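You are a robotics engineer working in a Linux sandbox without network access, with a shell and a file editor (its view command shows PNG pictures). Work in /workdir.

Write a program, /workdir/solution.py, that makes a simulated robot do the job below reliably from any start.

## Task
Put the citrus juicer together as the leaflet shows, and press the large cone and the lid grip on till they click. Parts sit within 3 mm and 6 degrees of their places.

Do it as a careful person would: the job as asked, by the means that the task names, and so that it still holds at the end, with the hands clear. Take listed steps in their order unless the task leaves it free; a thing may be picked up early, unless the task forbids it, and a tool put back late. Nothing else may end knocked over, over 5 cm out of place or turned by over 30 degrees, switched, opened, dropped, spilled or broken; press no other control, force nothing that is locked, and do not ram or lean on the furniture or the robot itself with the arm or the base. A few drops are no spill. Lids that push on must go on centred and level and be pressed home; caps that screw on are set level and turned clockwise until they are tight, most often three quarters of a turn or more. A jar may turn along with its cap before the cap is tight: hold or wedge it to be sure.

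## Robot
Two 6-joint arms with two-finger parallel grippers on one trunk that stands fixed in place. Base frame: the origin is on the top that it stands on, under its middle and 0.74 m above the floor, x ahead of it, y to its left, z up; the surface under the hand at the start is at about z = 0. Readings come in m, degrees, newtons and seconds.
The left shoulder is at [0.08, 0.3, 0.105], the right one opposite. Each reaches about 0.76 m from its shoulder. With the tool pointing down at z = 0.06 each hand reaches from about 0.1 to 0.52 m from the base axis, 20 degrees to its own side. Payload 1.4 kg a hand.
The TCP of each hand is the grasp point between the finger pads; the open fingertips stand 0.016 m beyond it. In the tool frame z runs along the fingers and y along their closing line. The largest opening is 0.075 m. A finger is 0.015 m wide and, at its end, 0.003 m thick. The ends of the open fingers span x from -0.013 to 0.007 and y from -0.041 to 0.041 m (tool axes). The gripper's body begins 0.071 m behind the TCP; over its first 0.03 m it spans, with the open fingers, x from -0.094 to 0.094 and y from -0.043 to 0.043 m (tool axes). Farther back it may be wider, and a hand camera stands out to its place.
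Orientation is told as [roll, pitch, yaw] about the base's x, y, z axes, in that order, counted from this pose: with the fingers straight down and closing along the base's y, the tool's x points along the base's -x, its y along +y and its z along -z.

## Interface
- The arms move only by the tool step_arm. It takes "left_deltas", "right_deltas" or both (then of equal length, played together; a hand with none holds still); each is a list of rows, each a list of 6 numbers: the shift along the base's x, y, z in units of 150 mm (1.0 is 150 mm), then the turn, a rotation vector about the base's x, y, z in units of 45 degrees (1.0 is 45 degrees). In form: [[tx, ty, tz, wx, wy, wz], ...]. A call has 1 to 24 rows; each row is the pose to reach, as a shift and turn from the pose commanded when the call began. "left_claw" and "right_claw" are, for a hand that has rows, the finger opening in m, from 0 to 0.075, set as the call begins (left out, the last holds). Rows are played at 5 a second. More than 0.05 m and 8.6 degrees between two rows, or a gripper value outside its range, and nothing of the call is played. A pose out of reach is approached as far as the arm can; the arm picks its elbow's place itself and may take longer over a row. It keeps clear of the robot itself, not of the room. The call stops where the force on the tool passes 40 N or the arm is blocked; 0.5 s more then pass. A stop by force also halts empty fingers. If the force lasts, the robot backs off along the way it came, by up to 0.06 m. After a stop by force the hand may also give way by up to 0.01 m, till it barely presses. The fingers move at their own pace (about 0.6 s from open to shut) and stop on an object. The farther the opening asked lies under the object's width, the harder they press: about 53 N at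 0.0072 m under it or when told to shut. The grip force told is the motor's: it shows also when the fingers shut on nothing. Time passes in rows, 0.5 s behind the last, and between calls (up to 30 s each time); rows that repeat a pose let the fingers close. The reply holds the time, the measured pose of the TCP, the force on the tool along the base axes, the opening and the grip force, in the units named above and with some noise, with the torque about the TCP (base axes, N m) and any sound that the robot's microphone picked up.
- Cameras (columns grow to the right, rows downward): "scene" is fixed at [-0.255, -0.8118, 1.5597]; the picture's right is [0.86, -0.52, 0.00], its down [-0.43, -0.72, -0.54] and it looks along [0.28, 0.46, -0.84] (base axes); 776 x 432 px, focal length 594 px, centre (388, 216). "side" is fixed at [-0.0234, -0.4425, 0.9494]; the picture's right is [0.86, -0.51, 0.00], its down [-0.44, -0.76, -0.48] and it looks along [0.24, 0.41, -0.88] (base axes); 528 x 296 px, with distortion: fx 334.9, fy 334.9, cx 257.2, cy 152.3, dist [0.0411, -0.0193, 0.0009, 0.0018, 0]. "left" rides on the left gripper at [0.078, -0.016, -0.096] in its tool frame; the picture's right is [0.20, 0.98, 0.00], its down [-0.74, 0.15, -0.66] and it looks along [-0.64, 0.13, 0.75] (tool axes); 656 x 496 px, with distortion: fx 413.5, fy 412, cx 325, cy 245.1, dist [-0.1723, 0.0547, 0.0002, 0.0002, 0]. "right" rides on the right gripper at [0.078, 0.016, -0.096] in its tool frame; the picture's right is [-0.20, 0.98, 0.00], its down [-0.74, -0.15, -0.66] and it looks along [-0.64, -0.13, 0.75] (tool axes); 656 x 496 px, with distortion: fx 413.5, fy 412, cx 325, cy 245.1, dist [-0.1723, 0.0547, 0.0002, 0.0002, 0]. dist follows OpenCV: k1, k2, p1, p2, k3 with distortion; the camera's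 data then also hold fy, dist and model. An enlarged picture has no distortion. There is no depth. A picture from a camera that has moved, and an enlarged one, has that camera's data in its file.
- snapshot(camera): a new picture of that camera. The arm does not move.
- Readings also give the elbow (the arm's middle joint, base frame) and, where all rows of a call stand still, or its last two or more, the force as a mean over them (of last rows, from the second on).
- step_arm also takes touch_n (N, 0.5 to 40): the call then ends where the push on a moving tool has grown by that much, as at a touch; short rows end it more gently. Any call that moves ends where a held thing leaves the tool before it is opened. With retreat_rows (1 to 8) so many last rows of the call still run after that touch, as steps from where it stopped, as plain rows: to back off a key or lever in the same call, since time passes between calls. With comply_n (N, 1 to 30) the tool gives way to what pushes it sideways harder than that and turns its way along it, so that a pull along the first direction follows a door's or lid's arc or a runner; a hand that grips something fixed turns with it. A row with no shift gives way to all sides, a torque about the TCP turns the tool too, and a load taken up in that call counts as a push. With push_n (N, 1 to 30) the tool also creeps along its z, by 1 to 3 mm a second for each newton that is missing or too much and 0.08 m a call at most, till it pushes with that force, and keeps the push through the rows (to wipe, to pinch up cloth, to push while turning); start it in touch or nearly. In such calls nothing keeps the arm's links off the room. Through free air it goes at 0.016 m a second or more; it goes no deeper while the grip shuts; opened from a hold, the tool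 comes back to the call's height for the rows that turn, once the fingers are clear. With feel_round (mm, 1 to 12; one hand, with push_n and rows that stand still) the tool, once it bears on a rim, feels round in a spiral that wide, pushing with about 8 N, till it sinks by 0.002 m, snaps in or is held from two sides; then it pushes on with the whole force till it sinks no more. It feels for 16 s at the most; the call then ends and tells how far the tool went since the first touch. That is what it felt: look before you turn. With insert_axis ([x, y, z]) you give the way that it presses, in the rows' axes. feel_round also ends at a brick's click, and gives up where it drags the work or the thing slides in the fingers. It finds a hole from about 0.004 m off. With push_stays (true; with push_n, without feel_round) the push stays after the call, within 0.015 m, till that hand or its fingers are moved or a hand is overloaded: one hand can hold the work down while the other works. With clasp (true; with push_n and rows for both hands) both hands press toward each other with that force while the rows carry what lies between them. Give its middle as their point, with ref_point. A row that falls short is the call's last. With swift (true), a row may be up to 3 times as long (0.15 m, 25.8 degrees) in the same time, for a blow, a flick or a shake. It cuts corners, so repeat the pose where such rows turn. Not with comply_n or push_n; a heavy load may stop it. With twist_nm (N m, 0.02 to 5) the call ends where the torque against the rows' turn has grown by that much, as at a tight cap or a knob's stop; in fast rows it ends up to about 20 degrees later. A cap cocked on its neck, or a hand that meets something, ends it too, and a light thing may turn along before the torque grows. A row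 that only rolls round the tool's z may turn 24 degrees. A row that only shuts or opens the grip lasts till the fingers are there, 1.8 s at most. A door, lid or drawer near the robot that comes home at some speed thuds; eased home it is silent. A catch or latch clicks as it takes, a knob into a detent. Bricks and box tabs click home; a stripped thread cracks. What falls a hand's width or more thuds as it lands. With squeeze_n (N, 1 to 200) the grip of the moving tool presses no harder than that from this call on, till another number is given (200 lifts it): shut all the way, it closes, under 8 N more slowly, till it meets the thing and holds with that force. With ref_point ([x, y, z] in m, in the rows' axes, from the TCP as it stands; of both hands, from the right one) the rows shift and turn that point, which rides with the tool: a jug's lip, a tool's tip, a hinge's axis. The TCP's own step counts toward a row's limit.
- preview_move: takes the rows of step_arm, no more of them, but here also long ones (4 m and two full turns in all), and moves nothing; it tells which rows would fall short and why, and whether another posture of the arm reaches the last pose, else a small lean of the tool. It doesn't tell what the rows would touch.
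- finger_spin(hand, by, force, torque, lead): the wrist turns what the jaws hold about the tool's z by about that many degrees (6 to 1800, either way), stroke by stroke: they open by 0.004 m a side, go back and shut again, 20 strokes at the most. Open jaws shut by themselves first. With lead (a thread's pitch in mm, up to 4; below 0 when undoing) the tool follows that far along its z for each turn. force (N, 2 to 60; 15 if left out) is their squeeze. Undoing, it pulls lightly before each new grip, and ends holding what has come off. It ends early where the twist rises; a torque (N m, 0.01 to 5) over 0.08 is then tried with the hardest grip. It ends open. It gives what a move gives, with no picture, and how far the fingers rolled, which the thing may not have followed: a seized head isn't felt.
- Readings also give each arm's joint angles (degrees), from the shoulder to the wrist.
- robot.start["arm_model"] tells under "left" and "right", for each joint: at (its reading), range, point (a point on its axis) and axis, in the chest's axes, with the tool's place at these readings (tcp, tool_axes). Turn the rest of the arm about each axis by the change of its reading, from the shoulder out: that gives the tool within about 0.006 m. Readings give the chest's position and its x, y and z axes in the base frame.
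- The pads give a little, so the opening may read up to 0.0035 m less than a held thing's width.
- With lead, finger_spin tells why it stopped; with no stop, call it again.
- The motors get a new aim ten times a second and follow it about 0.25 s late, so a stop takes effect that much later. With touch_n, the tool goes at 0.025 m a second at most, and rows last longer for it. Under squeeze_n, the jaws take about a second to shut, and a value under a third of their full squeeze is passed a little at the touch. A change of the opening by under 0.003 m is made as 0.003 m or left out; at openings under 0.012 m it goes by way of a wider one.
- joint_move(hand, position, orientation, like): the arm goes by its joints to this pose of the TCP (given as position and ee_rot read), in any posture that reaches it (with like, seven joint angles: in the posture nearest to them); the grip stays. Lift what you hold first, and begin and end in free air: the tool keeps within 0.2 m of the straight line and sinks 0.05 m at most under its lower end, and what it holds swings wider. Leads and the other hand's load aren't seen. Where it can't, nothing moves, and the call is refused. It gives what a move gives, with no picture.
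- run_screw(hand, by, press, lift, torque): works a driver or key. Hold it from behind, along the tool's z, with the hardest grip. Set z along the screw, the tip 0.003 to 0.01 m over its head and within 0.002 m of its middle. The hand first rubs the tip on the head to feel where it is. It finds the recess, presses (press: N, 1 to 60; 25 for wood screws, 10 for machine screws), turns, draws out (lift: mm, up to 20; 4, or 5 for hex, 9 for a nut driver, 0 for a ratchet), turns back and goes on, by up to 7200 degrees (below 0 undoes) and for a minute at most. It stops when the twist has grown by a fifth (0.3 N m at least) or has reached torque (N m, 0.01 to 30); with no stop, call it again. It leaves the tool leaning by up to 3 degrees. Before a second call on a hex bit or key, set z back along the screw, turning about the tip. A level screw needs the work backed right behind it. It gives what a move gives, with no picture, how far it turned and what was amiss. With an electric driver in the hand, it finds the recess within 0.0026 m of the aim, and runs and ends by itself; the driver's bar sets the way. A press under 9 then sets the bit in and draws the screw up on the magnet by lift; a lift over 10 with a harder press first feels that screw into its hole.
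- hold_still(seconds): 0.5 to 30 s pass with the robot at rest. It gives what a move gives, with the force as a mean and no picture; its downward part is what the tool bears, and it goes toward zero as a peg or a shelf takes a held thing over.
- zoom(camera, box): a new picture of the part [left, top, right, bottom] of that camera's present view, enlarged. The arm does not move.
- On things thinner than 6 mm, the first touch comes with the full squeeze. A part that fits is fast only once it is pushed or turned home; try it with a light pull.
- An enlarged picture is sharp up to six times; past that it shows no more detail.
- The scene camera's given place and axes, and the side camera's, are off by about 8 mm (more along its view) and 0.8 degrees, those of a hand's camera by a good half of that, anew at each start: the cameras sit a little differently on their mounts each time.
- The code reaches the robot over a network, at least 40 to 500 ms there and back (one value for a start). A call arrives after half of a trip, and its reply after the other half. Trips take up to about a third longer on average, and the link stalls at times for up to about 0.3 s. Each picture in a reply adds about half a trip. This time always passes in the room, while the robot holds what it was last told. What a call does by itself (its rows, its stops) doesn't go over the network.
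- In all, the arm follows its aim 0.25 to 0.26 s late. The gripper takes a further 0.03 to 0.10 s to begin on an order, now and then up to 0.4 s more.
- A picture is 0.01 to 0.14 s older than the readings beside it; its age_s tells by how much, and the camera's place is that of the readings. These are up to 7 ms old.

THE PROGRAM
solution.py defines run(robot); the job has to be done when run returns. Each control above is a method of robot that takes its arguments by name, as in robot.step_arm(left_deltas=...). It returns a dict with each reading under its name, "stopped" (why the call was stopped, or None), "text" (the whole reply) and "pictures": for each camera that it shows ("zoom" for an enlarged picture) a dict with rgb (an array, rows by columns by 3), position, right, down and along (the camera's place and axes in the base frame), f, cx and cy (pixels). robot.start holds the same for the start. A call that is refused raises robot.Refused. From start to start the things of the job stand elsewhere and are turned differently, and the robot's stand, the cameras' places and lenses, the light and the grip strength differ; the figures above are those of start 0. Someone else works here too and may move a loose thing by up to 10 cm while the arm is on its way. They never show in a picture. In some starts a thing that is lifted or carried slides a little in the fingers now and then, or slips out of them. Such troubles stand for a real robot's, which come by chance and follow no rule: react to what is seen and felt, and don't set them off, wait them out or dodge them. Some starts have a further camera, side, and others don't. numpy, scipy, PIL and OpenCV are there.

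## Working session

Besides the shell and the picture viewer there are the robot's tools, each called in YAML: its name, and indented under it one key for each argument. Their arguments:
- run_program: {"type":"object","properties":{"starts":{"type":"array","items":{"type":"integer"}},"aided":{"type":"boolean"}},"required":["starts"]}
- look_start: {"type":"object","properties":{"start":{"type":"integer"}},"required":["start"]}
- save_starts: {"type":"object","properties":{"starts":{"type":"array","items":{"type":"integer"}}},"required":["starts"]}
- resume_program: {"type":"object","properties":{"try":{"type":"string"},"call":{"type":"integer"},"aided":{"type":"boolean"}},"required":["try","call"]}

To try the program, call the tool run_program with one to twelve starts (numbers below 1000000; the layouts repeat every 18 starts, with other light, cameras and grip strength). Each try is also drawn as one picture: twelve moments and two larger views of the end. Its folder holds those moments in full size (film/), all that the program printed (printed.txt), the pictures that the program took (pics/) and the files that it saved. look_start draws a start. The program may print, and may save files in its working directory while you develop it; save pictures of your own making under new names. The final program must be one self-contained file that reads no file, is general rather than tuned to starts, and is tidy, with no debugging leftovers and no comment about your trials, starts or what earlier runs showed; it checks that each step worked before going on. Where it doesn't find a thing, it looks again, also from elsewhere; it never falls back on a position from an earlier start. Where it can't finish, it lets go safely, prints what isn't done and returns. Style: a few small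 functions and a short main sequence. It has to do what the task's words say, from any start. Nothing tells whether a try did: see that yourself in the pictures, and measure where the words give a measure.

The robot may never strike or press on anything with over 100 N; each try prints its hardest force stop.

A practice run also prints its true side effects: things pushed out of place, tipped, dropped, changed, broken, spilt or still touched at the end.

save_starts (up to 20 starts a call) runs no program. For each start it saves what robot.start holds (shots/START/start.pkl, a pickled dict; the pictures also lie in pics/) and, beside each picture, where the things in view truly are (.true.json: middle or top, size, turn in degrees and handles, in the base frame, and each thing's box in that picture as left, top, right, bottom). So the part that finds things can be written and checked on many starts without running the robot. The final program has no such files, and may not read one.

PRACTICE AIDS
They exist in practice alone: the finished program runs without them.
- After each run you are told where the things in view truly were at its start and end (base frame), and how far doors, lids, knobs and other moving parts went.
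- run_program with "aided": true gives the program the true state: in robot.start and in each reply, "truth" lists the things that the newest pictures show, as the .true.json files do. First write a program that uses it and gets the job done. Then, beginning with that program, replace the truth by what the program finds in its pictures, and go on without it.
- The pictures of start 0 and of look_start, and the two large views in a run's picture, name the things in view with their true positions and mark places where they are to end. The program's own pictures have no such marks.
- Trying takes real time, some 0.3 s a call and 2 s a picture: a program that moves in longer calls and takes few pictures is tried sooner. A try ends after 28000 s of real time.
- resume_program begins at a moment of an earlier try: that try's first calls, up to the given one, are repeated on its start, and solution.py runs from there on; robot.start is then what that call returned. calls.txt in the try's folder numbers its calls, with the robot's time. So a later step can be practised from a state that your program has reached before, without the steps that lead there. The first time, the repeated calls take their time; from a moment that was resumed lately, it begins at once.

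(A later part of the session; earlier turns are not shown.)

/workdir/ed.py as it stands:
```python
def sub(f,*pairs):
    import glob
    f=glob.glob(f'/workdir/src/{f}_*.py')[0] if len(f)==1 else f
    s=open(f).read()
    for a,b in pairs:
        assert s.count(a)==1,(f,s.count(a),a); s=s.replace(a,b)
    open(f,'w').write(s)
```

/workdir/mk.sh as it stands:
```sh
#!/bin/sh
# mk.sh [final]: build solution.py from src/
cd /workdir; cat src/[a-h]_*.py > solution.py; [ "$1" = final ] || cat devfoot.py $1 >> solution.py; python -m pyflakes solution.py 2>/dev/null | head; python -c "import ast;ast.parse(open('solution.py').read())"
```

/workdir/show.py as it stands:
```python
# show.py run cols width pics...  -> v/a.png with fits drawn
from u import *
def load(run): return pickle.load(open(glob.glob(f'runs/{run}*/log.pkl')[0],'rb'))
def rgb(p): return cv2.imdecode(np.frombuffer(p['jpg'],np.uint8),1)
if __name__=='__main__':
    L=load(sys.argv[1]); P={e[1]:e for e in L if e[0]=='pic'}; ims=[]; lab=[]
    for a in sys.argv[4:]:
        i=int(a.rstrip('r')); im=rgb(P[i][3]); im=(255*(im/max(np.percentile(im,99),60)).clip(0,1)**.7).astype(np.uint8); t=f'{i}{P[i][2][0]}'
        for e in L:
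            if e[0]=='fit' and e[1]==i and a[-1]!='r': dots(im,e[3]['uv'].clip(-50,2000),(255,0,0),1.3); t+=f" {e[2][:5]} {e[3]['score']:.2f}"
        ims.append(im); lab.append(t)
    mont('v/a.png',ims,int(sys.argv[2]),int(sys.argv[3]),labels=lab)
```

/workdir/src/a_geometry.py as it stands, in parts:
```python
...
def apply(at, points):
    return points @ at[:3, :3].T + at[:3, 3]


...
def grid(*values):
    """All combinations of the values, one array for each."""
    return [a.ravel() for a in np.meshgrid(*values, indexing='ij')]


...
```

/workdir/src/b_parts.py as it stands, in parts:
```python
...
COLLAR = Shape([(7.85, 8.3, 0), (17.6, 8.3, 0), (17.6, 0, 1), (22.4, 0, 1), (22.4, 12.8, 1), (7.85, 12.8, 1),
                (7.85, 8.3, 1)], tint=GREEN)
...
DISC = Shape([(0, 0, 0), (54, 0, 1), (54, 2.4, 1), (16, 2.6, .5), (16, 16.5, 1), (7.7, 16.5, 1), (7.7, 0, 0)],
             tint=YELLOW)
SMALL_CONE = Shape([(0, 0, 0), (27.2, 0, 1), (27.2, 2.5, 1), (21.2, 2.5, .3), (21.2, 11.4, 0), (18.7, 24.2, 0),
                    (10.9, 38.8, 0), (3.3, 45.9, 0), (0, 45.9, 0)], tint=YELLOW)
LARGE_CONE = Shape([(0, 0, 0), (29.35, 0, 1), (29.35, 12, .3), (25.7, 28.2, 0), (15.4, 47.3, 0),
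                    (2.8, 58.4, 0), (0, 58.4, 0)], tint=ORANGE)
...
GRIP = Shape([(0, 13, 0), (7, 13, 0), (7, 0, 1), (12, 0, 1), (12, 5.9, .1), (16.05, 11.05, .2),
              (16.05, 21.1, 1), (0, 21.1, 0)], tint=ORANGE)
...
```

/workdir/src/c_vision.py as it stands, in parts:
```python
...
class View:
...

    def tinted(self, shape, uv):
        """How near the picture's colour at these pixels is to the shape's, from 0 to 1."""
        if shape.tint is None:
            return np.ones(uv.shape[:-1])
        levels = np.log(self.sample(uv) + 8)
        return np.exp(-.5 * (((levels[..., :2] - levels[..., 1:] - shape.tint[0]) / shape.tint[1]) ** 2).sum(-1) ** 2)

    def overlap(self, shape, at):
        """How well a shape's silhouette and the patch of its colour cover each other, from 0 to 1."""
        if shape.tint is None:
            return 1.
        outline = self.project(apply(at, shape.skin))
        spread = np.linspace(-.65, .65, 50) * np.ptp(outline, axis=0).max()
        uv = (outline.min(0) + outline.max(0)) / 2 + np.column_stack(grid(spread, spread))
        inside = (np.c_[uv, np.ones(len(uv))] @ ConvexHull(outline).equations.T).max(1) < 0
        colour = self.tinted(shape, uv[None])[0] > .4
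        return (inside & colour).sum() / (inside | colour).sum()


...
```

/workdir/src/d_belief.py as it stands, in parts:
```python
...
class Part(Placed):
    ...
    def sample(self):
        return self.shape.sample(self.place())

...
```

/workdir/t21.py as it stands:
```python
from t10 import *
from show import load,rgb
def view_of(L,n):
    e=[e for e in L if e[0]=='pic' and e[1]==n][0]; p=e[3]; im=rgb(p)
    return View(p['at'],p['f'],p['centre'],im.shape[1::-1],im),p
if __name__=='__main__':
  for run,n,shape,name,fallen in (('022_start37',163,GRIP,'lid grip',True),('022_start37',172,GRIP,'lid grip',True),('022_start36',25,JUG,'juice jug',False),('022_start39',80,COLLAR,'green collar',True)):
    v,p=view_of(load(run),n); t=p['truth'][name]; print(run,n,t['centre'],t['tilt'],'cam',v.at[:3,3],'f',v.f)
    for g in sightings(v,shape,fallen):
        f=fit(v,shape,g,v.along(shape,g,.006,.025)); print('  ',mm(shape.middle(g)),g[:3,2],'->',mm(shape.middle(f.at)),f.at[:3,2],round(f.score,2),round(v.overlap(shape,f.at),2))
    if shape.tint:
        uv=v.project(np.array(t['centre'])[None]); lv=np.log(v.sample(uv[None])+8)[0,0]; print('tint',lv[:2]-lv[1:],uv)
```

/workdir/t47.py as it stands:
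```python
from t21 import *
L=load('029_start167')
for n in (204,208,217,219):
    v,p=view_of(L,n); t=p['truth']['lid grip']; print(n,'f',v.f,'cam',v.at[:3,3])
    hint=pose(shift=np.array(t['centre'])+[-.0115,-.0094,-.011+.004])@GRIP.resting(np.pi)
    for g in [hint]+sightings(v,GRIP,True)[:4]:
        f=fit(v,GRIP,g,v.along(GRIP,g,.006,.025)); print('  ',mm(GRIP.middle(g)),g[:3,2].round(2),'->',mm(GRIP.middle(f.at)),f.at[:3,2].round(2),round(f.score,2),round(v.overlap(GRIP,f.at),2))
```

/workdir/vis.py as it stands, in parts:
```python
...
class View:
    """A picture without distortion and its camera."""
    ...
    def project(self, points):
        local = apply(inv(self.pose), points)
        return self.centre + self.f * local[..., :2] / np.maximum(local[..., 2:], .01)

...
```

View /workdir/v/a.png

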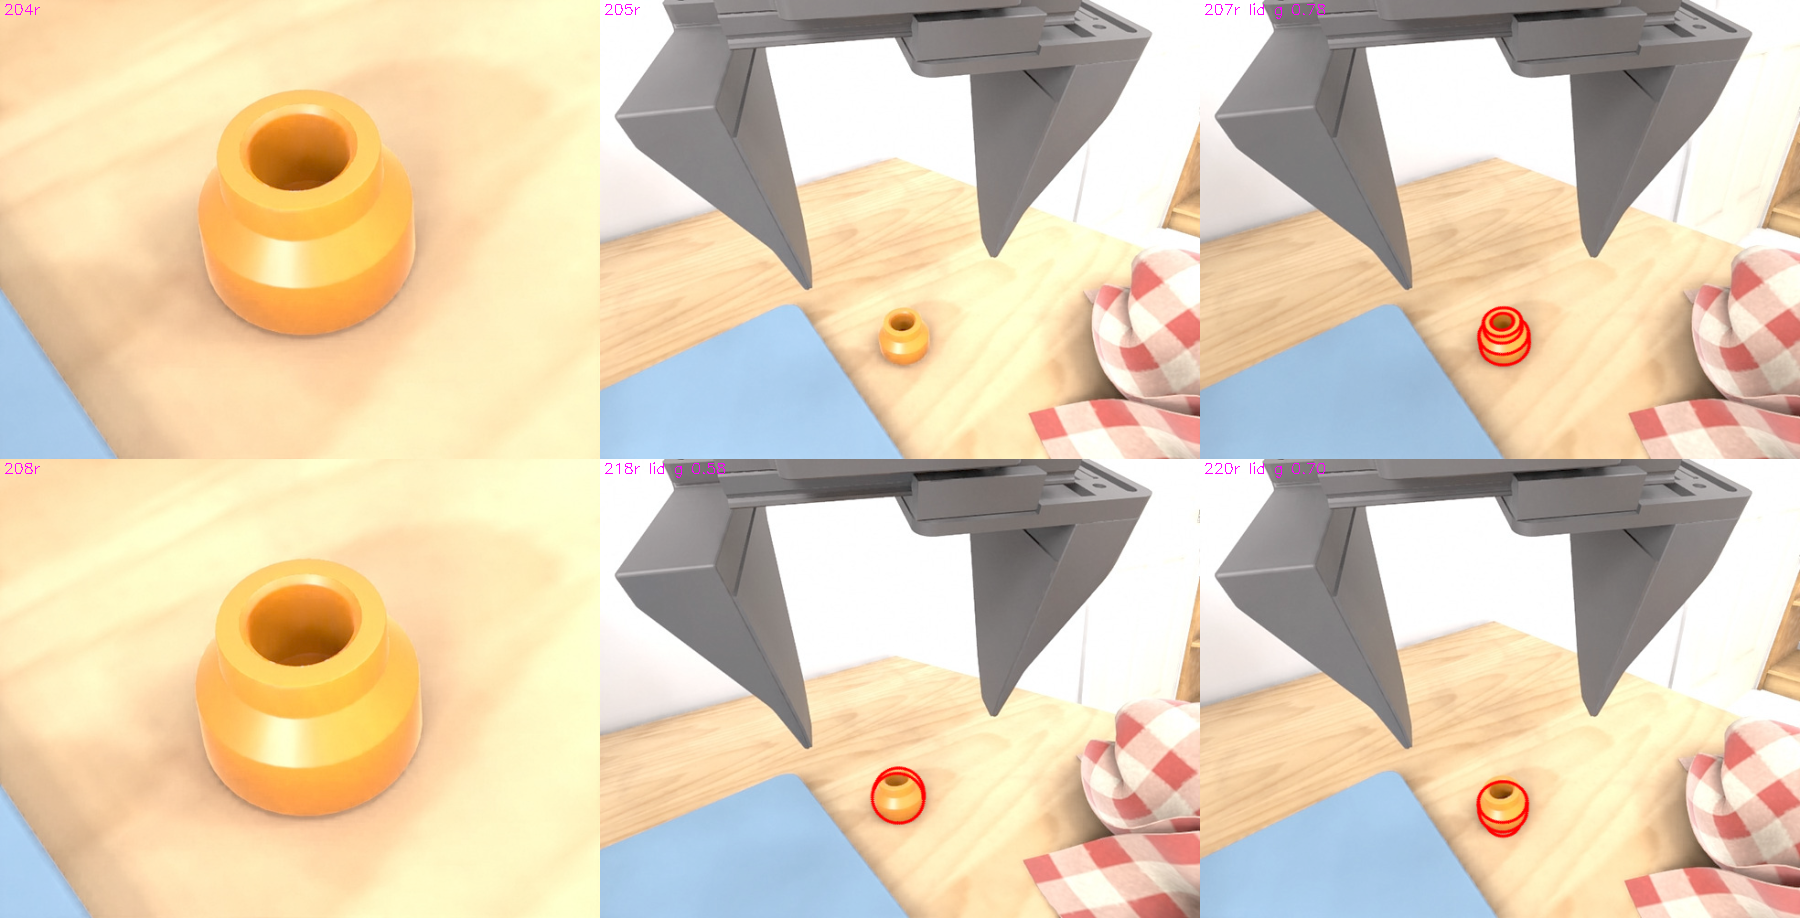

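```bash
cd /workdir && cat > t48.py <<'E'
# colours inside and around tinted parts, for good fits on the table
from t21 import *
SH={'collar':COLLAR,'pulp disc':DISC,'small cone':SMALL_CONE,'large cone':LARGE_CONE,'lid grip':GRIP}
out=[]
for d in sorted(glob.glob('runs/02[5-9]*')):
    L=pickle.load(open(d+'/log.pkl','rb')); P={e[1]:e for e in L if e[0]=='pic'}; seen=set()
    for e in L:
        if e[0]=='fit' and e[2] in SH and e[3]['carrier'] is None and e[3]['score']>.55:
            p=P[e[1]][3]; key=(e[2],P[e[1]][2],p['f']>700)
            if key in seen: continue
            seen.add(key); im=rgb(p); v=View(e[3]['cam'],p['f'],p['centre'],im.shape[1::-1],im); shape=SH[e[2]]
            outline=v.project(apply(e[3]['at'],shape.skin)); spread=np.linspace(-.65,.65,50)*np.ptp(outline,axis=0).max()
            uv=(outline.min(0)+outline.max(0))/2+np.column_stack(grid(spread,spread))
            inside=(np.c_[uv,np.ones(len(uv))]@ConvexHull(outline).equations.T).max(1)<0
            out.append((d[5:],e[1],e[2],P[e[1]][2],inside,v.sample(uv[None])[0].astype(np.uint8)))
    del L,P
pickle.dump(out,open('tints.pkl','wb')); print(len(out))
E
python t48.py; cat > t49.py <<'E'
from t21 import *
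out=pickle.load(open('tints.pkl','rb'))
SH={'collar':COLLAR,'pulp disc':DISC,'small cone':SMALL_CONE,'large cone':LARGE_CONE,'lid grip':GRIP}
def tinted(c,tint,allow):
    lv=np.log(c+8.); off=lv[...,:2]-lv[...,1:]-tint[0]
    off[...,0]-=(c[...,0]>240)*np.clip(off[...,0],-allow,0)
    return np.exp(-.5*((off/tint[1])**2).sum(-1)**2)
for name,s in SH.items():
    R=[]
    for d,n,k,cam,inside,c in out:
        if k==name:
            R.append(([((t:=tinted(c,s.tint,a)>.4)&inside).sum()/(t|inside).sum() for a in (0,.2,.35)],d,n,cam,np.median(c[inside],0),np.median(c[~inside],0)))
    print(name,len(R),np.percentile([r[0] for r in R],[1,5,50],axis=0).round(2).tolist())
    for r in sorted(R,key=lambda r:min(r[0]))[:5]: print('   ',np.round(r[0],2),*r[1:])
E
python t49.py
```

```text
1006
collar 207 [[0.75, 0.75, 0.75], [0.81, 0.81, 0.81], [0.93, 0.93, 0.93]]
    [0.65 0.65 0.65] 028_start149 7 scene [ 78.  110.5  60. ] [ 76.  97. 113.]
    [0.7 0.7 0.7] 025_start95 16 right [ 79. 137.  64.] [ 78. 107. 107.]
    [0.75 0.75 0.75] 026_start124 7 scene [ 74. 119.  60.] [ 74.  99. 117.]
    [0.76 0.76 0.76] 029_start163 14 right [65. 86. 47.] [ 78.  95. 104.]
    [0.77 0.77 0.77] 027_start135 36 left [114. 195. 100.] [113. 161. 189.]
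pulp disc 233 [[0.65, 0.69, 0.69], [0.73, 0.73, 0.73], [0.87, 0.87, 0.87]]
    [0.42 0.42 0.42] 027_start135 125 left [219. 208.  84.] [111. 154. 182.]
    [0.61 0.69 0.69] 029_start167 14 right [235. 218.  75.] [180. 197. 224.]
    [0.63 0.63 0.63] 027_start135 14 right [183.  171.   71.5] [134. 146. 113.]
    [0.69 0.69 0.69] 028_start158 96 left [147.  106.5  25. ] [73. 84. 86.]
    [0.7 0.7 0.7] 025_start104 94 left [133. 107.  28.] [63. 79. 92.]
small cone 195 [[0.48, 0.51, 0.51], [0.72, 0.74, 0.74], [0.93, 0.93, 0.93]]
    [0.32 0.32 0.32] 028_start158 118 left [204. 144.  17.] [80. 78. 55.]
    [0.43 0.43 0.43] 027_start135 41 right [174. 164.  82.] [194. 167. 128.]
    [0.48 0.51 0.51] 027_start135 157 left [236. 227.  92.] [206.  182.5 136. ]
    [0.52 0.71 0.71] 029_start167 31 right [253. 239.  58.] [253. 219. 147.]
    [0.55 0.55 0.55] 028_start158 14 left [222. 159.  24.] [ 87. 103. 105.]
large cone 230 [[0.56, 0.6, 0.6], [0.74, 0.74, 0.74], [0.91, 0.91, 0.91]]
    [0.34 0.68 0.82] 029_start167 14 right [249. 176.  87.] [225. 180. 138.]
    [0.55 0.55 0.55] 027_start127 14 right [145.   81.5  48. ] [80.  96.  77.5]
    [0.56 0.56 0.56] 027_start135 104 left [215.  130.5  53. ] [105.5 126.   98. ]
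    [0.57 0.57 0.57] 027_start135 176 left [218. 132.  55.] [104. 137. 142.]
    [0.66 0.66 0.66] 026_start113 14 right [150.  84.  40.] [115.  96.  75.]
lid grip 141 [[0.43, 0.43, 0.43], [0.49, 0.54, 0.54], [0.86, 0.86, 0.86]]
    [0. 0. 0.] 027_start130 14 left [171. 137. 105.] [176. 152. 125.]
    [0.43 0.43 0.43] 027_start142 197 right [109.  64.  36.] [98.5 85.  44. ]
    [0.43 0.51 0.51] 029_start173 14 left [189. 129.  77.] [187. 155. 123.]
    [0.45 0.45 0.45] 025_start99 4 scene [106.  70.  37.] [87. 79. 62.]
    [0.45 0.45 0.45] 027_start115 14 left [113.  70.  35.] [150. 126.  97.]
```

```bash
cd /workdir && cat > t49.py <<'E'
from t21 import *
out=pickle.load(open('tints.pkl','rb'))
SH={'collar':COLLAR,'pulp disc':DISC,'small cone':SMALL_CONE,'large cone':LARGE_CONE,'lid grip':GRIP}
def ov(c,inside,tint,allow,cast):
    lv=np.log(c+8.); off=lv[...,:2]-lv[...,1:]-tint[0]
    off[...,0]-=(c[...,0]>240)*np.clip(off[...,0],-allow,0)
    off/=tint[1]; t=norm(off-np.median(off[inside],0).clip(-cast,cast),axis=1)<1.16
    return (t&inside).sum()/(t|inside).sum()
for name,s in SH.items():
    R=[]
    for d,n,k,cam,inside,c in out:
        if k==name:
            R.append(([ov(c,inside,s.tint,*a) for a in ((0,0),(.35,0),(.35,.25),(.35,.4),(.35,.6))],d,n,cam,np.median(c[inside],0),np.median(c[~inside],0)))
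    print(name,len(R),np.percentile([r[0] for r in R],[1,5,50],axis=0).round(2).tolist())
    for r in sorted(R,key=lambda r:min(r[0]))[:5]: print('   ',np.round(r[0],2),*r[1:])
E
python t49.py
```

```text
collar 207 [[0.75, 0.75, 0.75, 0.75, 0.75], [0.81, 0.81, 0.82, 0.82, 0.82], [0.93, 0.93, 0.93, 0.93, 0.93]]
    [0.65 0.65 0.65 0.65 0.65] 028_start149 7 scene [ 78.  110.5  60. ] [ 76.  97. 113.]
    [0.7 0.7 0.7 0.7 0.7] 025_start95 16 right [ 79. 137.  64.] [ 78. 107. 107.]
    [0.75 0.75 0.75 0.75 0.75] 026_start124 7 scene [ 74. 119.  60.] [ 74.  99. 117.]
    [0.76 0.76 0.76 0.77 0.77] 029_start163 14 right [65. 86. 47.] [ 78.  95. 104.]
    [0.77 0.77 0.77 0.77 0.77] 027_start135 36 left [114. 195. 100.] [113. 161. 189.]
pulp disc 233 [[0.65, 0.69, 0.71, 0.65, 0.6], [0.73, 0.73, 0.76, 0.75, 0.71], [0.87, 0.87, 0.91, 0.9, 0.88]]
    [0.41 0.41 0.72 0.76 0.63] 027_start135 125 left [219. 208.  84.] [111. 154. 182.]
    [0.86 0.86 0.87 0.51 0.46] 029_start162 16 left [120.  93.  31.] [72. 88. 90.]
    [0.73 0.73 0.75 0.56 0.56] 029_start163 32 right [195. 149.  49.] [131. 123. 140.]
    [0.79 0.79 0.87 0.86 0.58] 028_start155 14 right [168. 141.  55.] [ 93. 116. 144.]
    [0.61 0.69 0.81 0.84 0.88] 029_start167 14 right [235. 218.  75.] [180. 197. 224.]
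small cone 195 [[0.48, 0.5, 0.68, 0.71, 0.54], [0.72, 0.74, 0.76, 0.76, 0.77], [0.93, 0.93, 0.94, 0.93, 0.93]]
    [0.32 0.32 0.59 0.73 0.83] 028_start158 118 left [204. 144.  17.] [80. 78. 55.]
    [0.48 0.51 0.68 0.73 0.39] 027_start135 157 left [236. 227.  92.] [206.  182.5 136. ]
    [0.43 0.43 0.5  0.53 0.49] 027_start135 41 right [174. 164.  82.] [194. 167. 128.]
    [0.51 0.71 0.7  0.7  0.7 ] 029_start167 31 right [253. 239.  58.] [253. 219. 147.]
    [0.54 0.54 0.77 0.84 0.89] 028_start158 14 left [222. 159.  24.] [ 87. 103. 105.]
large cone 230 [[0.56, 0.6, 0.73, 0.74, 0.74], [0.74, 0.74, 0.76, 0.77, 0.77], [0.91, 0.91, 0.92, 0.92, 0.92]]
    [0.34 0.81 0.85 0.81 0.81] 029_start167 14 right [249. 176.  87.] [225. 180. 138.]
    [0.55 0.55 0.6  0.62 0.66] 027_start127 14 right [145.   81.5  48. ] [80.  96.  77.5]
    [0.56 0.56 0.67 0.71 0.73] 027_start135 104 left [215.  130.5  53. ] [105.5 126.   98. ]
    [0.57 0.57 0.73 0.79 0.86] 027_start135 176 left [218. 132.  55.] [104. 137. 142.]
    [0.66 0.66 0.82 0.89 0.91] 026_start113 14 right [150.  84.  40.] [115.  96.  75.]
lid grip 141 [[0.43, 0.43, 0.5, 0.52, 0.54], [0.49, 0.53, 0.68, 0.69, 0.7], [0.86, 0.86, 0.86, 0.87, 0.87]]
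    [0.   0.   0.09 0.15 0.23] 027_start130 14 left [171. 137. 105.] [176. 152. 125.]
    [0.43 0.43 0.77 0.87 0.7 ] 027_start142 197 right [109.  64.  36.] [98.5 85.  44. ]
    [0.43 0.51 0.58 0.62 0.7 ] 029_start173 14 left [189. 129.  77.] [187. 155. 123.]
    [0.44 0.44 0.53 0.58 0.66] 025_start99 4 scene [106.  70.  37.] [87. 79. 62.]
    [0.45 0.45 0.47 0.47 0.47] 027_start115 14 left [113.  70.  35.] [150. 126.  97.]
```

```bash
cd /workdir && python - <<'E'
from ed import sub
sub('c',('''    def tinted(self, shape, uv):
        """How near the picture's colour at these pixels is to the shape's, from 0 to 1."""
        if shape.tint is None:
            return np.ones(uv.shape[:-1])
        levels = np.log(self.sample(uv) + 8)
        return np.exp(-.5 * (((levels[..., :2] - levels[..., 1:] - shape.tint[0]) / shape.tint[1]) ** 2).sum(-1) ** 2)
''','''    def tinted(self, shape, uv, own=None):
        """How near the picture's colour at these pixels is to the shape's, from 0 to 1. Red at its limit
        may truly be more, and the pixels taken for the shape's own tell of a slight colour cast."""
        if shape.tint is None:
            return np.ones(uv.shape[:-1])
        rgb = self.sample(uv)
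        off = -np.diff(np.log(rgb + 8)) - shape.tint[0]
        off[..., 0] -= (rgb[..., 0] > 240) * off[..., 0].clip(-.35, 0)
        off /= shape.tint[1]
        if own is not None and own.any():
            off -= np.median(off[own], 0).clip(-.3, .3)
        return np.exp(-.5 * (off ** 2).sum(-1) ** 2)
'''),("colour = self.tinted(shape, uv[None])[0] > .4","colour = self.tinted(shape, uv[None], inside[None])[0] > .4"))
E
./mk.sh; python t47.py | grep -A1 " f " | cut -c1-150; python off2.py 029 166 167 172 | cut -c1-150
```

```text
204 f 1531.1 cam [ 0.3057 -0.3958  0.1744]
   [ 436.5 -475.4   14.6] [ 0.  0. -1.] -> [ 435.7 -475.    14.6] [ 0.01 -0.02 -1.  ] 0.7 0.8
--
208 f 1609.6 cam [ 0.3062 -0.3956  0.1785]
   [ 436.5 -475.4   14.6] [ 0.  0. -1.] -> [ 435.7 -474.9   14.8] [ 0.01 -0.01 -1.  ] 0.7 0.79
--
217 f 1334.8 cam [ 0.2806 -0.3849  0.1485]
   [ 436.5 -475.4   14.6] [ 0.  0. -1.] -> [ 437.  -475.4   15.2] [ 0.01 -0.01 -1.  ] 0.71 0.84
--
219 f 1514.3 cam [ 0.3058 -0.3951  0.1828]
   [ 436.5 -475.4   14.6] [ 0.  0. -1.] -> [ 435.9 -475.3   15.3] [ 0.01 -0.02 -1.  ] 0.71 0.8
029_start166
  #72 shaft left       centre   shaf 0,-1
  #79 shaft left       release  shaf 0,0
  #128 jug left         centre   shaf 0,0 | jug -0,0
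  #145 jug left         release  shaf 0,0 | jug 1,0
  #190 collar left      centre   shaf 0,0 | jug 1,0
  #203 collar left      release  shaf 0,0 | jug 1,0
  #251 strainer right   centre   shaf 1,0 | jug 1,0 | stra 0,1
  #267 strainer right   release  shaf 0,0 | jug 1,0 | stra 0,0
  #311 pulp disc left   centre   shaf 0,0 | jug 1,0 | stra 0,0 | disc -1,0
  #318 pulp disc left   release  shaf 0,0 | jug 1,0 | stra 0,0 | disc -1,0
  #368 small cone right centre   shaf 0,-1 | jug 1,0 | stra 0,0 | disc 0,0 | cone -1,-1
  #375 small cone right release  shaf 0,0 | jug 1,0 | stra 0,0 | disc 0,0 | cone -1,-1
  #421 large cone left  centre   shaf -1,0 | jug -0,0 | stra -1,0 | disc -2,1 | cone -3,0 | cone -3,1
  #429 large cone left  release  shaf -1,0 | jug -0,0 | stra -1,0 | disc -2,1 | cone -3,0 | cone -3,0
  #470 lid right        centre   shaf -1,0 | jug -0,0 | stra -1,0 | disc -2,1 | cone -3,0 | cone -3,0 | lid -2,0
  #477 lid right        release  shaf -1,0 | jug -0,0 | stra -1,0 | disc -2,1 | cone -3,0 | cone -3,0 | lid -2,0
  #521 lid grip right   centre   shaf -1,0 | jug -0,0 | stra -1,0 | disc -2,0 | cone -3,0 | cone -3,0 | lid -2,0
  #526 lid grip right   release  shaf -1,0 | jug -0,0 | stra -1,0 | disc -2,0 | cone -3,0 | cone -3,0 | lid -2,0
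029_start167
  #93 shaft right      centre   shaf -1,0
  #100 shaft right      release  shaf -1,0
  #152 jug left         centre   shaf 0,0 | jug -0,-1
  #162 jug left         release  shaf 0,0 | jug -0,-1
  #207 collar left      centre   shaf -1,-1 | jug -1,-1
  #214 collar left      release  shaf 0,-1 | jug -1,-1
  #258 strainer right   centre   shaf -1,0 | jug -1,-1 | stra -1,0
  #271 strainer right   release  shaf 0,0 | jug -1,-1 | stra -1,0
  #308 pulp disc left   centre   shaf -1,-1 | jug -1,-1 | stra -1,0 | disc -2,-1
  #318 pulp disc left   release  shaf -1,0 | jug -1,-1 | stra -1,0 | disc -2,-1
  #373 small cone left  centre   shaf -1,-1 | jug -0,-2 | stra 0,-1 | disc -1,-1 | cone -2,-1
  #380 small cone left  release  shaf -1,-1 | jug -0,-2 | stra 0,-1 | disc -1,-1 | cone -2,-1
  #427 large cone left  centre   shaf -2,-1 | jug -1,-1 | stra -2,0 | disc -3,0 | cone -3,0 | cone -3,0
  #442 large cone left  release  shaf -2,-1 | jug -1,-1 | stra -2,0 | disc -3,0 | cone -3,-1 | cone -3,-1
  #475 lid right        centre   shaf -2,-1 | jug -1,-1 | stra -2,0 | disc -3,0 | cone -3,-1 | cone -3,-1 | lid -2,1
  #492 lid right        release  shaf -2,-1 | jug -1,-1 | stra -2,0 | disc -3,0 | cone -3,-1 | cone -3,-1 | lid -2,0
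029_start172
  #96 shaft left       centre   shaf 0,0
  #103 shaft left       release  shaf 0,0
  #155 jug left         centre   shaf 0,0 | jug 0,0
  #171 jug left         release  shaf 0,0 | jug 0,-1
  #217 collar left      centre   shaf 0,0 | jug 0,-1
  #234 collar left      release  shaf 0,0 | jug 0,-1
  #281 strainer right   centre   shaf 0,0 | jug 0,-1 | stra 0,-1
  #298 strainer right   release  shaf 0,0 | jug 0,-1 | stra -1,-1
  #340 pulp disc left   centre   shaf 0,0 | jug 0,-1 | stra -1,-1 | disc -1,-1
  #350 pulp disc left   release  shaf 0,0 | jug 0,-1 | stra -1,-1 | disc -1,-1
  #394 small cone left  centre   shaf -1,0 | jug 0,-1 | stra 0,-1 | disc -1,-1 | cone -2,0
  #407 small cone left  release  shaf -1,0 | jug 0,-1 | stra 0,-1 | disc -1,-1 | cone -1,0
  #455 large cone left  centre   shaf -1,0 | jug -1,-1 | stra -1,0 | disc -2,0 | cone -2,0 | cone -2,0
  #470 large cone left  release  shaf -1,0 | jug -1,-1 | stra -1,0 | disc -2,0 | cone -2,0 | cone -2,0
  #511 lid right        centre   shaf -1,0 | jug -1,-1 | stra -2,0 | disc -2,0 | cone -2,0 | cone -2,0 | lid -2,-1
  #524 lid right        release  shaf -1,0 | jug -1,-1 | stra -2,0 | disc -2,0 | cone -2,0 | cone -2,0 | lid -2,0
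  #569 lid grip right   centre   shaf -1,0 | jug -1,-1 | stra -2,0 | disc -2,0 | cone -2,0 | cone -2,0 | lid -3,0
  #574 lid grip right   release  shaf -1,0 | jug -1,-1 | stra -2,0 | disc -2,0 | cone -2,0 | cone -2,0 | lid -3,0
```

```bash
cd /workdir && for s in 166 172; do awk '/== plan large cone/{f=1} f&&/== line_up/{g=1} g{print} g&&/== seek/{exit}' runs/029_start$s/out.txt | cut -c1-160 | tail -42; echo; done
```

```text
#405 t909 l n7 [357.3   1.  208.6] F [ 0 -1  0] w 56.4 load [ -1.3   1.2 188.6] [-0.3  0.4] 
#406 t912 l n7 [357.3   0.9 208.8] F [ 2 -1  1] w 56.4 load [ -1.4   1.1 188.8] [-0.3  0.4] 
   p155 l small cone: ok 0.76 n169 inn [ 0.1  0.7 -0.2] 0.1 sd 1.2 err [ 0.1  7.8 -0. ] tilt 0.2/0 true [ -1.   -1.  139.6]
   p155 l large cone: ok 0.81 n137 inn [-0.1  0.   0.5] 0.1 sd 1.2 err [0.7 7.  0.1] tilt 0.6/1 true [ -4.    1.  189.3]
   p156 r small cone: ok 0.75 n171 inn [-0.1 -0.1  0.6] 0.2 sd 0.7 err [ 0.1  7.8 -0. ] tilt 0.1/0 true [ -1.   -1.  139.6]
   p156 r large cone: ok 0.84 n78 inn [ 0.8 -0.1  0.9] 0.4 sd 0.9 err [0.3 7.4 0.3] tilt 0.7/1 true [ -4.    1.  189.3]
#409 t915 l n6 [356.7   0.9 209.2] F [ 0 -2  0] w 56.4 load [ -2.    1.1 189.2] [-0.4  0.4] 
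#410 t917 l n6 [357.    1.  209.2] F [ 1 -2  1] w 56.4 load [ -1.6   1.2 189.2] [-0.4  0.5] 
#411 t919 l n6 [357.8   1.1 209.1] F [0 0 1] w 56.4 load [ -0.8   1.4 189.2] [-0.6  0.5] 
== lower left  
#412 t921 l n10 [359.2  -0.1 201.1] F [0 0 0] w 56.4 load [  0.4   0.5 181.1] [ 0.3 -0.1] 
#413 t924 l n9 [357.9  -0.3 184.1] F [ 0  0 -2] w 56.4 load [ -0.9   0.4 164. ] [ 0.4 -0.2] 
#414 t927 l n9 [358.2   0.1 167.5] F [ 0 -1 -1] w 56.4 load [ -0.7   0.8 147.5] [ 0.3 -0.2] 
#415 t929 l n7 [358.8  -0.4 162.8] F [ 1 -1  4] w 56.4 load [  0.2   0.3 142.8] [-0.3  0.1] 
   p157 l small cone: ok 0.74 n55 inn [-0.6 -0.1 -0.4] 0.4 sd 1.3 err [ 2.1  6.7 -0. ] tilt 0.1/0 true [ -3.    0.  139.6]
   p157 l large cone: ok 0.70 n137 inn [-0.1  0.   0.3] 0.5 sd 1.2 err [0.5 6.9 0.7] tilt 0.2/0 true [ -2.    0.  143.3]
   p158 r small cone: ok 0.61 n46 inn [ 1.3 -0.4 -0.2] 0.2 sd 0.6 err [1.9 6.7 0. ] tilt 0.2/0 true [ -3.    0.  139.6]
   p158 r large cone: ok 0.87 n60 inn [-0.1 -0.2  0.3] 0.4 sd 0.9 err [0.6 6.7 0.7] tilt 0.3/0 true [ -2.    0.  143.3]
== press left
#418 t932 l n6 [356.5  -0.1 159.2] F [ 0 -1 13] w 56.4 load [ -2.1   0.5 139.1] [ 0.4 -0.6] 
#419 t933 l n3 [355.9   0.3 157.2] F [ 1  0 18] w 56.4 load [ -2.7   0.8 137.1] [ 0.3 -0.4] 
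#420 t935 l n3 [354.    0.9 153.5] F [ 0 -1 20] w 56.4 load [ -4.9   1.3 133.3] [ 0.9 -0.8] ['heard: snap']
#421 t937 l n8 [357.5  -1.4 161. ] F [ 2 -1  4] w 56.4 load [ -0.7  -0.9 141. ] [-0.5  0.1] 
== centre left
   p159 l strainer: ok 0.72 n196 inn [-1.3 -0.7 -1. ] 0.1 sd 1.1 err [-0.4  6.2  0.6] tilt 0.3/0 true [ -1.    0.  119.5]
   p159 l large cone: ok 0.72 n136 inn [0.  0.  0.4] 0.5 sd 0.5 err [0.7 4.9 0.4] tilt 0.6/0 true [ -3.    1.  142.3]
   p160 r strainer: ok 0.76 n153 inn [-0.4  0.   0.5] 0.1 sd 0.8 err [-0.1  6.   0.7] tilt 0.3/0 true [ -1.    0.  119.5]
   p160 r large cone: ok 0.85 n57 inn [0.8 0.3 0.8] 0.2 sd 0.6 err [0.5 6.2 0.7] tilt 0.6/0 true [ -3.    0.  142.3]
#424 t940 l n6 [358.7  -0.5 162. ] F [1 0 1] w 56.4 load [  0.4   0.2 142.1] [-0.7 -0.1] 
   p161 l strainer: ok 0.72 n196 inn [ 0.3  0.5 -1. ] 0.3 sd 0.8 err [-0.   6.3  1. ] tilt 0.3/0 true [ -1.    0.  119.5]
   p161 l large cone: ok 0.72 n137 inn [-0.  -0.   0.6] 0.4 sd 0.6 err [0.9 6.3 0.9] tilt 0.6/0 true [ -3.    0.  142.3]
   p162 r strainer: ok 0.75 n155 inn [-0.8 -0.3  0.3] 0.1 sd 0.7 err [0.3 5.9 0.7] tilt 0.3/0 true [ -1.    0.  119.5]
   p162 r large cone: ok 0.82 n60 inn [0.1 0.1 0.6] 0.1 sd 0.6 err [0.9 6.3 1. ] tilt 0.6/0 true [ -3.    0.  142.3]
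== release left base
#427 t943 l n2 [358.6  -0.5 161.8] F [1 0 1] w 56.4 load [  0.4   0.3 142. ] [-0.5 -0.1] 
#428 t945 l n6 [358.7  -0.4 161.8] F [0 0 0] w 74.5  
#429 t949 l n15 [358.3   0.  236.4] F [-2  2 -2] w 74.5  
   p163 l small cone: NO 0.00 n1 inn [0. 0. 0.] 0.0 sd 1.4 err [ 2.   6.9 -0. ] tilt 0.1/0 true [ -3.    0.  139.6]
   p163 l large cone: ok 0.66 n142 inn [-0.9 -1.4 -0.1] 0.9 sd 2.6 err [1.3 6.2 0. ] tilt 0.1/0 true [ -3.    0.  142.3]
   p164 r small cone: NO 0.00 n14 inn [0. 0. 0.] 0.0 sd 0.5 err [ 1.9  6.9 -0. ] tilt 0.1/0 true [ -3.    0.  139.6]
   p164 r large cone: ok 0.77 n151 inn [ 0.1 -0.9  2.7] 0.9 sd 1.3 err [1.6 6.6 0. ] tilt 0.2/0 true [ -3.    0.  142.3]
== seek  

#447 t916 l n9 [444.1   9.5 170.6] F [ 2 -2  1] w 57.3 load [ -0.3   0.2 151.3] [ 0.3 -0.2] 
#448 t918 l n8 [445.2   9.1 162.7] F [ 1 -2  2] w 57.3 load [  0.9  -0.3 143.5] [-0.3  0.2] 
   p184 l small cone: ok 0.74 n62 inn [-0.8  0.4  0.3] 0.4 sd 1.4 err [-6.5  1.3 -0. ] tilt 0.1/0 true [ -2.    0.  139.6]
   p184 l large cone: ok 0.70 n138 inn [-0.1  0.   0.3] 0.5 sd 1.2 err [-6.5  1.5  0.5] tilt 0.6/0 true [ -2.    0.  143.3]
   p185 r small cone: ok 0.78 n59 inn [ 0.1 -0.  -0.1] 0.2 sd 0.6 err [-6.5  1.3 -0.1] tilt 0.2/0 true [ -2.    0.  139.6]
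   p185 r large cone: ok 0.83 n85 inn [-0.3 -0.4  0.5] 0.3 sd 1.0 err [-6.3  1.4  0.4] tilt 0.5/0 true [ -2.    0.  143.3]
== press left
#451 t921 l n6 [443.8  10.7 158. ] F [ 0  0 12] w 57.3 load [ -0.4   1.3 138.6] [ 0.1 -0.4] 
#452 t922 l n3 [443.4  11.6 156.4] F [ 0 -1 17] w 57.3 load [ -0.8   2.2 137. ] [-0.  -0.5] 
#453 t923 l n3 [442.   12.3 153. ] F [-2  1 20] w 57.3 load [ -2.4   3.  133.5] [ 0.4 -0.9] 
#454 t924 l n3 [442.2  13.2 146.6] F [ 0 -1 25] w 57.3 load [ -2.4   4.1 127.1] [ 1.  -1.3] ['heard: snap']
#455 t927 l n9 [444.4   9.  160.1] F [0 1 3] w 57.3 load [  0.5  -0.6 140.8] [-0.9  0.5] 
== centre left
   p186 l strainer: ok 0.72 n195 inn [ 1.1 -1.3 -1.9] 0.2 sd 1.2 err [-8.2  0.3  0.2] tilt 0.2/0 true [ -1.    0.  119.5]
   p186 l large cone: ok 0.73 n138 inn [-0.   0.2  0.9] 0.3 sd 0.5 err [-7.3  0.   0.3] tilt 1.2/0 true [ -2.    0.  142.3]
   p187 r strainer: ok 0.79 n197 inn [ 0.2  0.1 -0.1] 0.1 sd 0.8 err [-8.2  0.4  0.3] tilt 0.2/0 true [ -1.    0.  119.5]
   p187 r large cone: ok 0.81 n80 inn [ 0.6 -0.1  0.8] 0.7 sd 0.7 err [-7.5  0.4  0.5] tilt 1.0/0 true [ -2.    0.  142.3]
#458 t929 l n6 [444.5   8.1 161.9] F [1 0 1] w 57.3 load [  0.5  -1.5 142.8] [-0.9  0.5] 
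   p188 l strainer: ok 0.73 n195 inn [-0.5  0.7 -0.9] 0.1 sd 0.9 err [-8.4  0.3  0.8] tilt 0.2/0 true [ -1.    0.  119.5]
   p188 l large cone: ok 0.74 n137 inn [-0.   0.1  0.9] 0.2 sd 0.6 err [-7.4 -0.1  1.1] tilt 1.0/0 true [ -2.    0.  142.3]
   p189 r strainer: ok 0.80 n197 inn [-0.2 -0.4  0. ] 0.1 sd 0.7 err [-8.4  0.2  0.6] tilt 0.2/0 true [ -1.    0.  119.5]
   p189 r large cone: ok 0.77 n83 inn [ 0.5 -0.5  0.7] 0.5 sd 0.7 err [-7.8  0.2  1. ] tilt 0.9/0 true [ -2.    0.  142.3]
#461 t932 l n6 [444.7   8.6 161.8] F [0 0 0] w 57.3 load [  0.6  -0.8 142.7] [-0.7  0.3] 
   p190 l strainer: ok 0.72 n196 inn [ 0.3  0.3 -0.9] 0.0 sd 0.8 err [-8.4  0.7  0.8] tilt 0.2/0 true [ -1.    0.  119.5]
   p190 l large cone: ok 0.74 n137 inn [-0.   0.1  1. ] 0.2 sd 0.7 err [-7.2  0.5  1. ] tilt 0.8/0 true [ -2.    0.  142.3]
   p191 r strainer: ok 0.79 n197 inn [-0.5 -0.3 -0.1] 0.1 sd 0.7 err [-8.3  0.4  0.5] tilt 0.2/0 true [ -1.    0.  119.5]
   p191 r large cone: ok 0.78 n83 inn [ 0.2 -0.4  0.7] 0.4 sd 0.7 err [-7.4  0.6  0.8] tilt 0.7/0 true [ -2.    0.  142.3]
#464 t934 l n6 [444.6   8.4 161.7] F [ 1 -1  2] w 57.3 load [  0.4  -0.9 142.5] [-0.6  0.2] 
   p192 l strainer: ok 0.72 n195 inn [-0.1  0.1 -0.9] 0.0 sd 0.8 err [-8.5  0.6  0.6] tilt 0.2/0 true [ -1.    0.  119.5]
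   p192 l large cone: ok 0.74 n138 inn [-0.   0.1  0.9] 0.1 sd 0.6 err [-7.3  0.3  0.7] tilt 0.6/0 true [ -2.    0.  142.3]
   p193 r strainer: ok 0.79 n197 inn [-0.4 -0.1 -0. ] 0.1 sd 0.7 err [-8.3  0.3  0.4] tilt 0.2/0 true [ -1.    0.  119.5]
   p193 r large cone: ok 0.78 n83 inn [ 0.3 -0.3  0.7] 0.2 sd 0.6 err [-7.5  0.5  0.8] tilt 0.6/0 true [ -2.    0.  142.3]
#467 t937 l n6 [445.1   9.5 161.5] F [ 1 -1  1] w 57.3 load [  0.9   0.2 142.4] [-0.5  0.1] 
== release left base
#468 t938 l n2 [444.9   9.2 161.4] F [0 0 0] w 57.3 load [  0.7  -0.1 142.3] [-0.5  0.1] 
#469 t940 l n6 [444.9   9.2 161.4] F [ 0  0 -1] w 75.0  
#470 t943 l n15 [444.8   8.1 238.9] F [ 2 -1  1] w 75.0  
   p194 l small cone: NO 0.00 n0 inn [0. 0. 0.] 0.0 sd 1.5 err [-6.8  1.   0.1] tilt 0.2/0 true [ -2.    0.  139.6]
   p194 l large cone: ok 0.72 n98 inn [-1.3 -1.1  0.3] 1.4 sd 2.7 err [-7.6  0.2  0.4] tilt 0.3/0 true [ -2.    0.  142.3]
   p195 r small cone: ok 0.77 n27 inn [-0.1  0.1  0.1] 0.1 sd 0.5 err [-6.8  1.   0.1] tilt 0.2/0 true [ -2.    0.  139.6]
   p195 r large cone: ok 0.63 n165 inn [ 0.2 -0.7  2.2] 0.3 sd 1.4 err [-7.2  0.6  0.4] tilt 0.3/0 true [ -2.    0.  142.3]
== seek  
```

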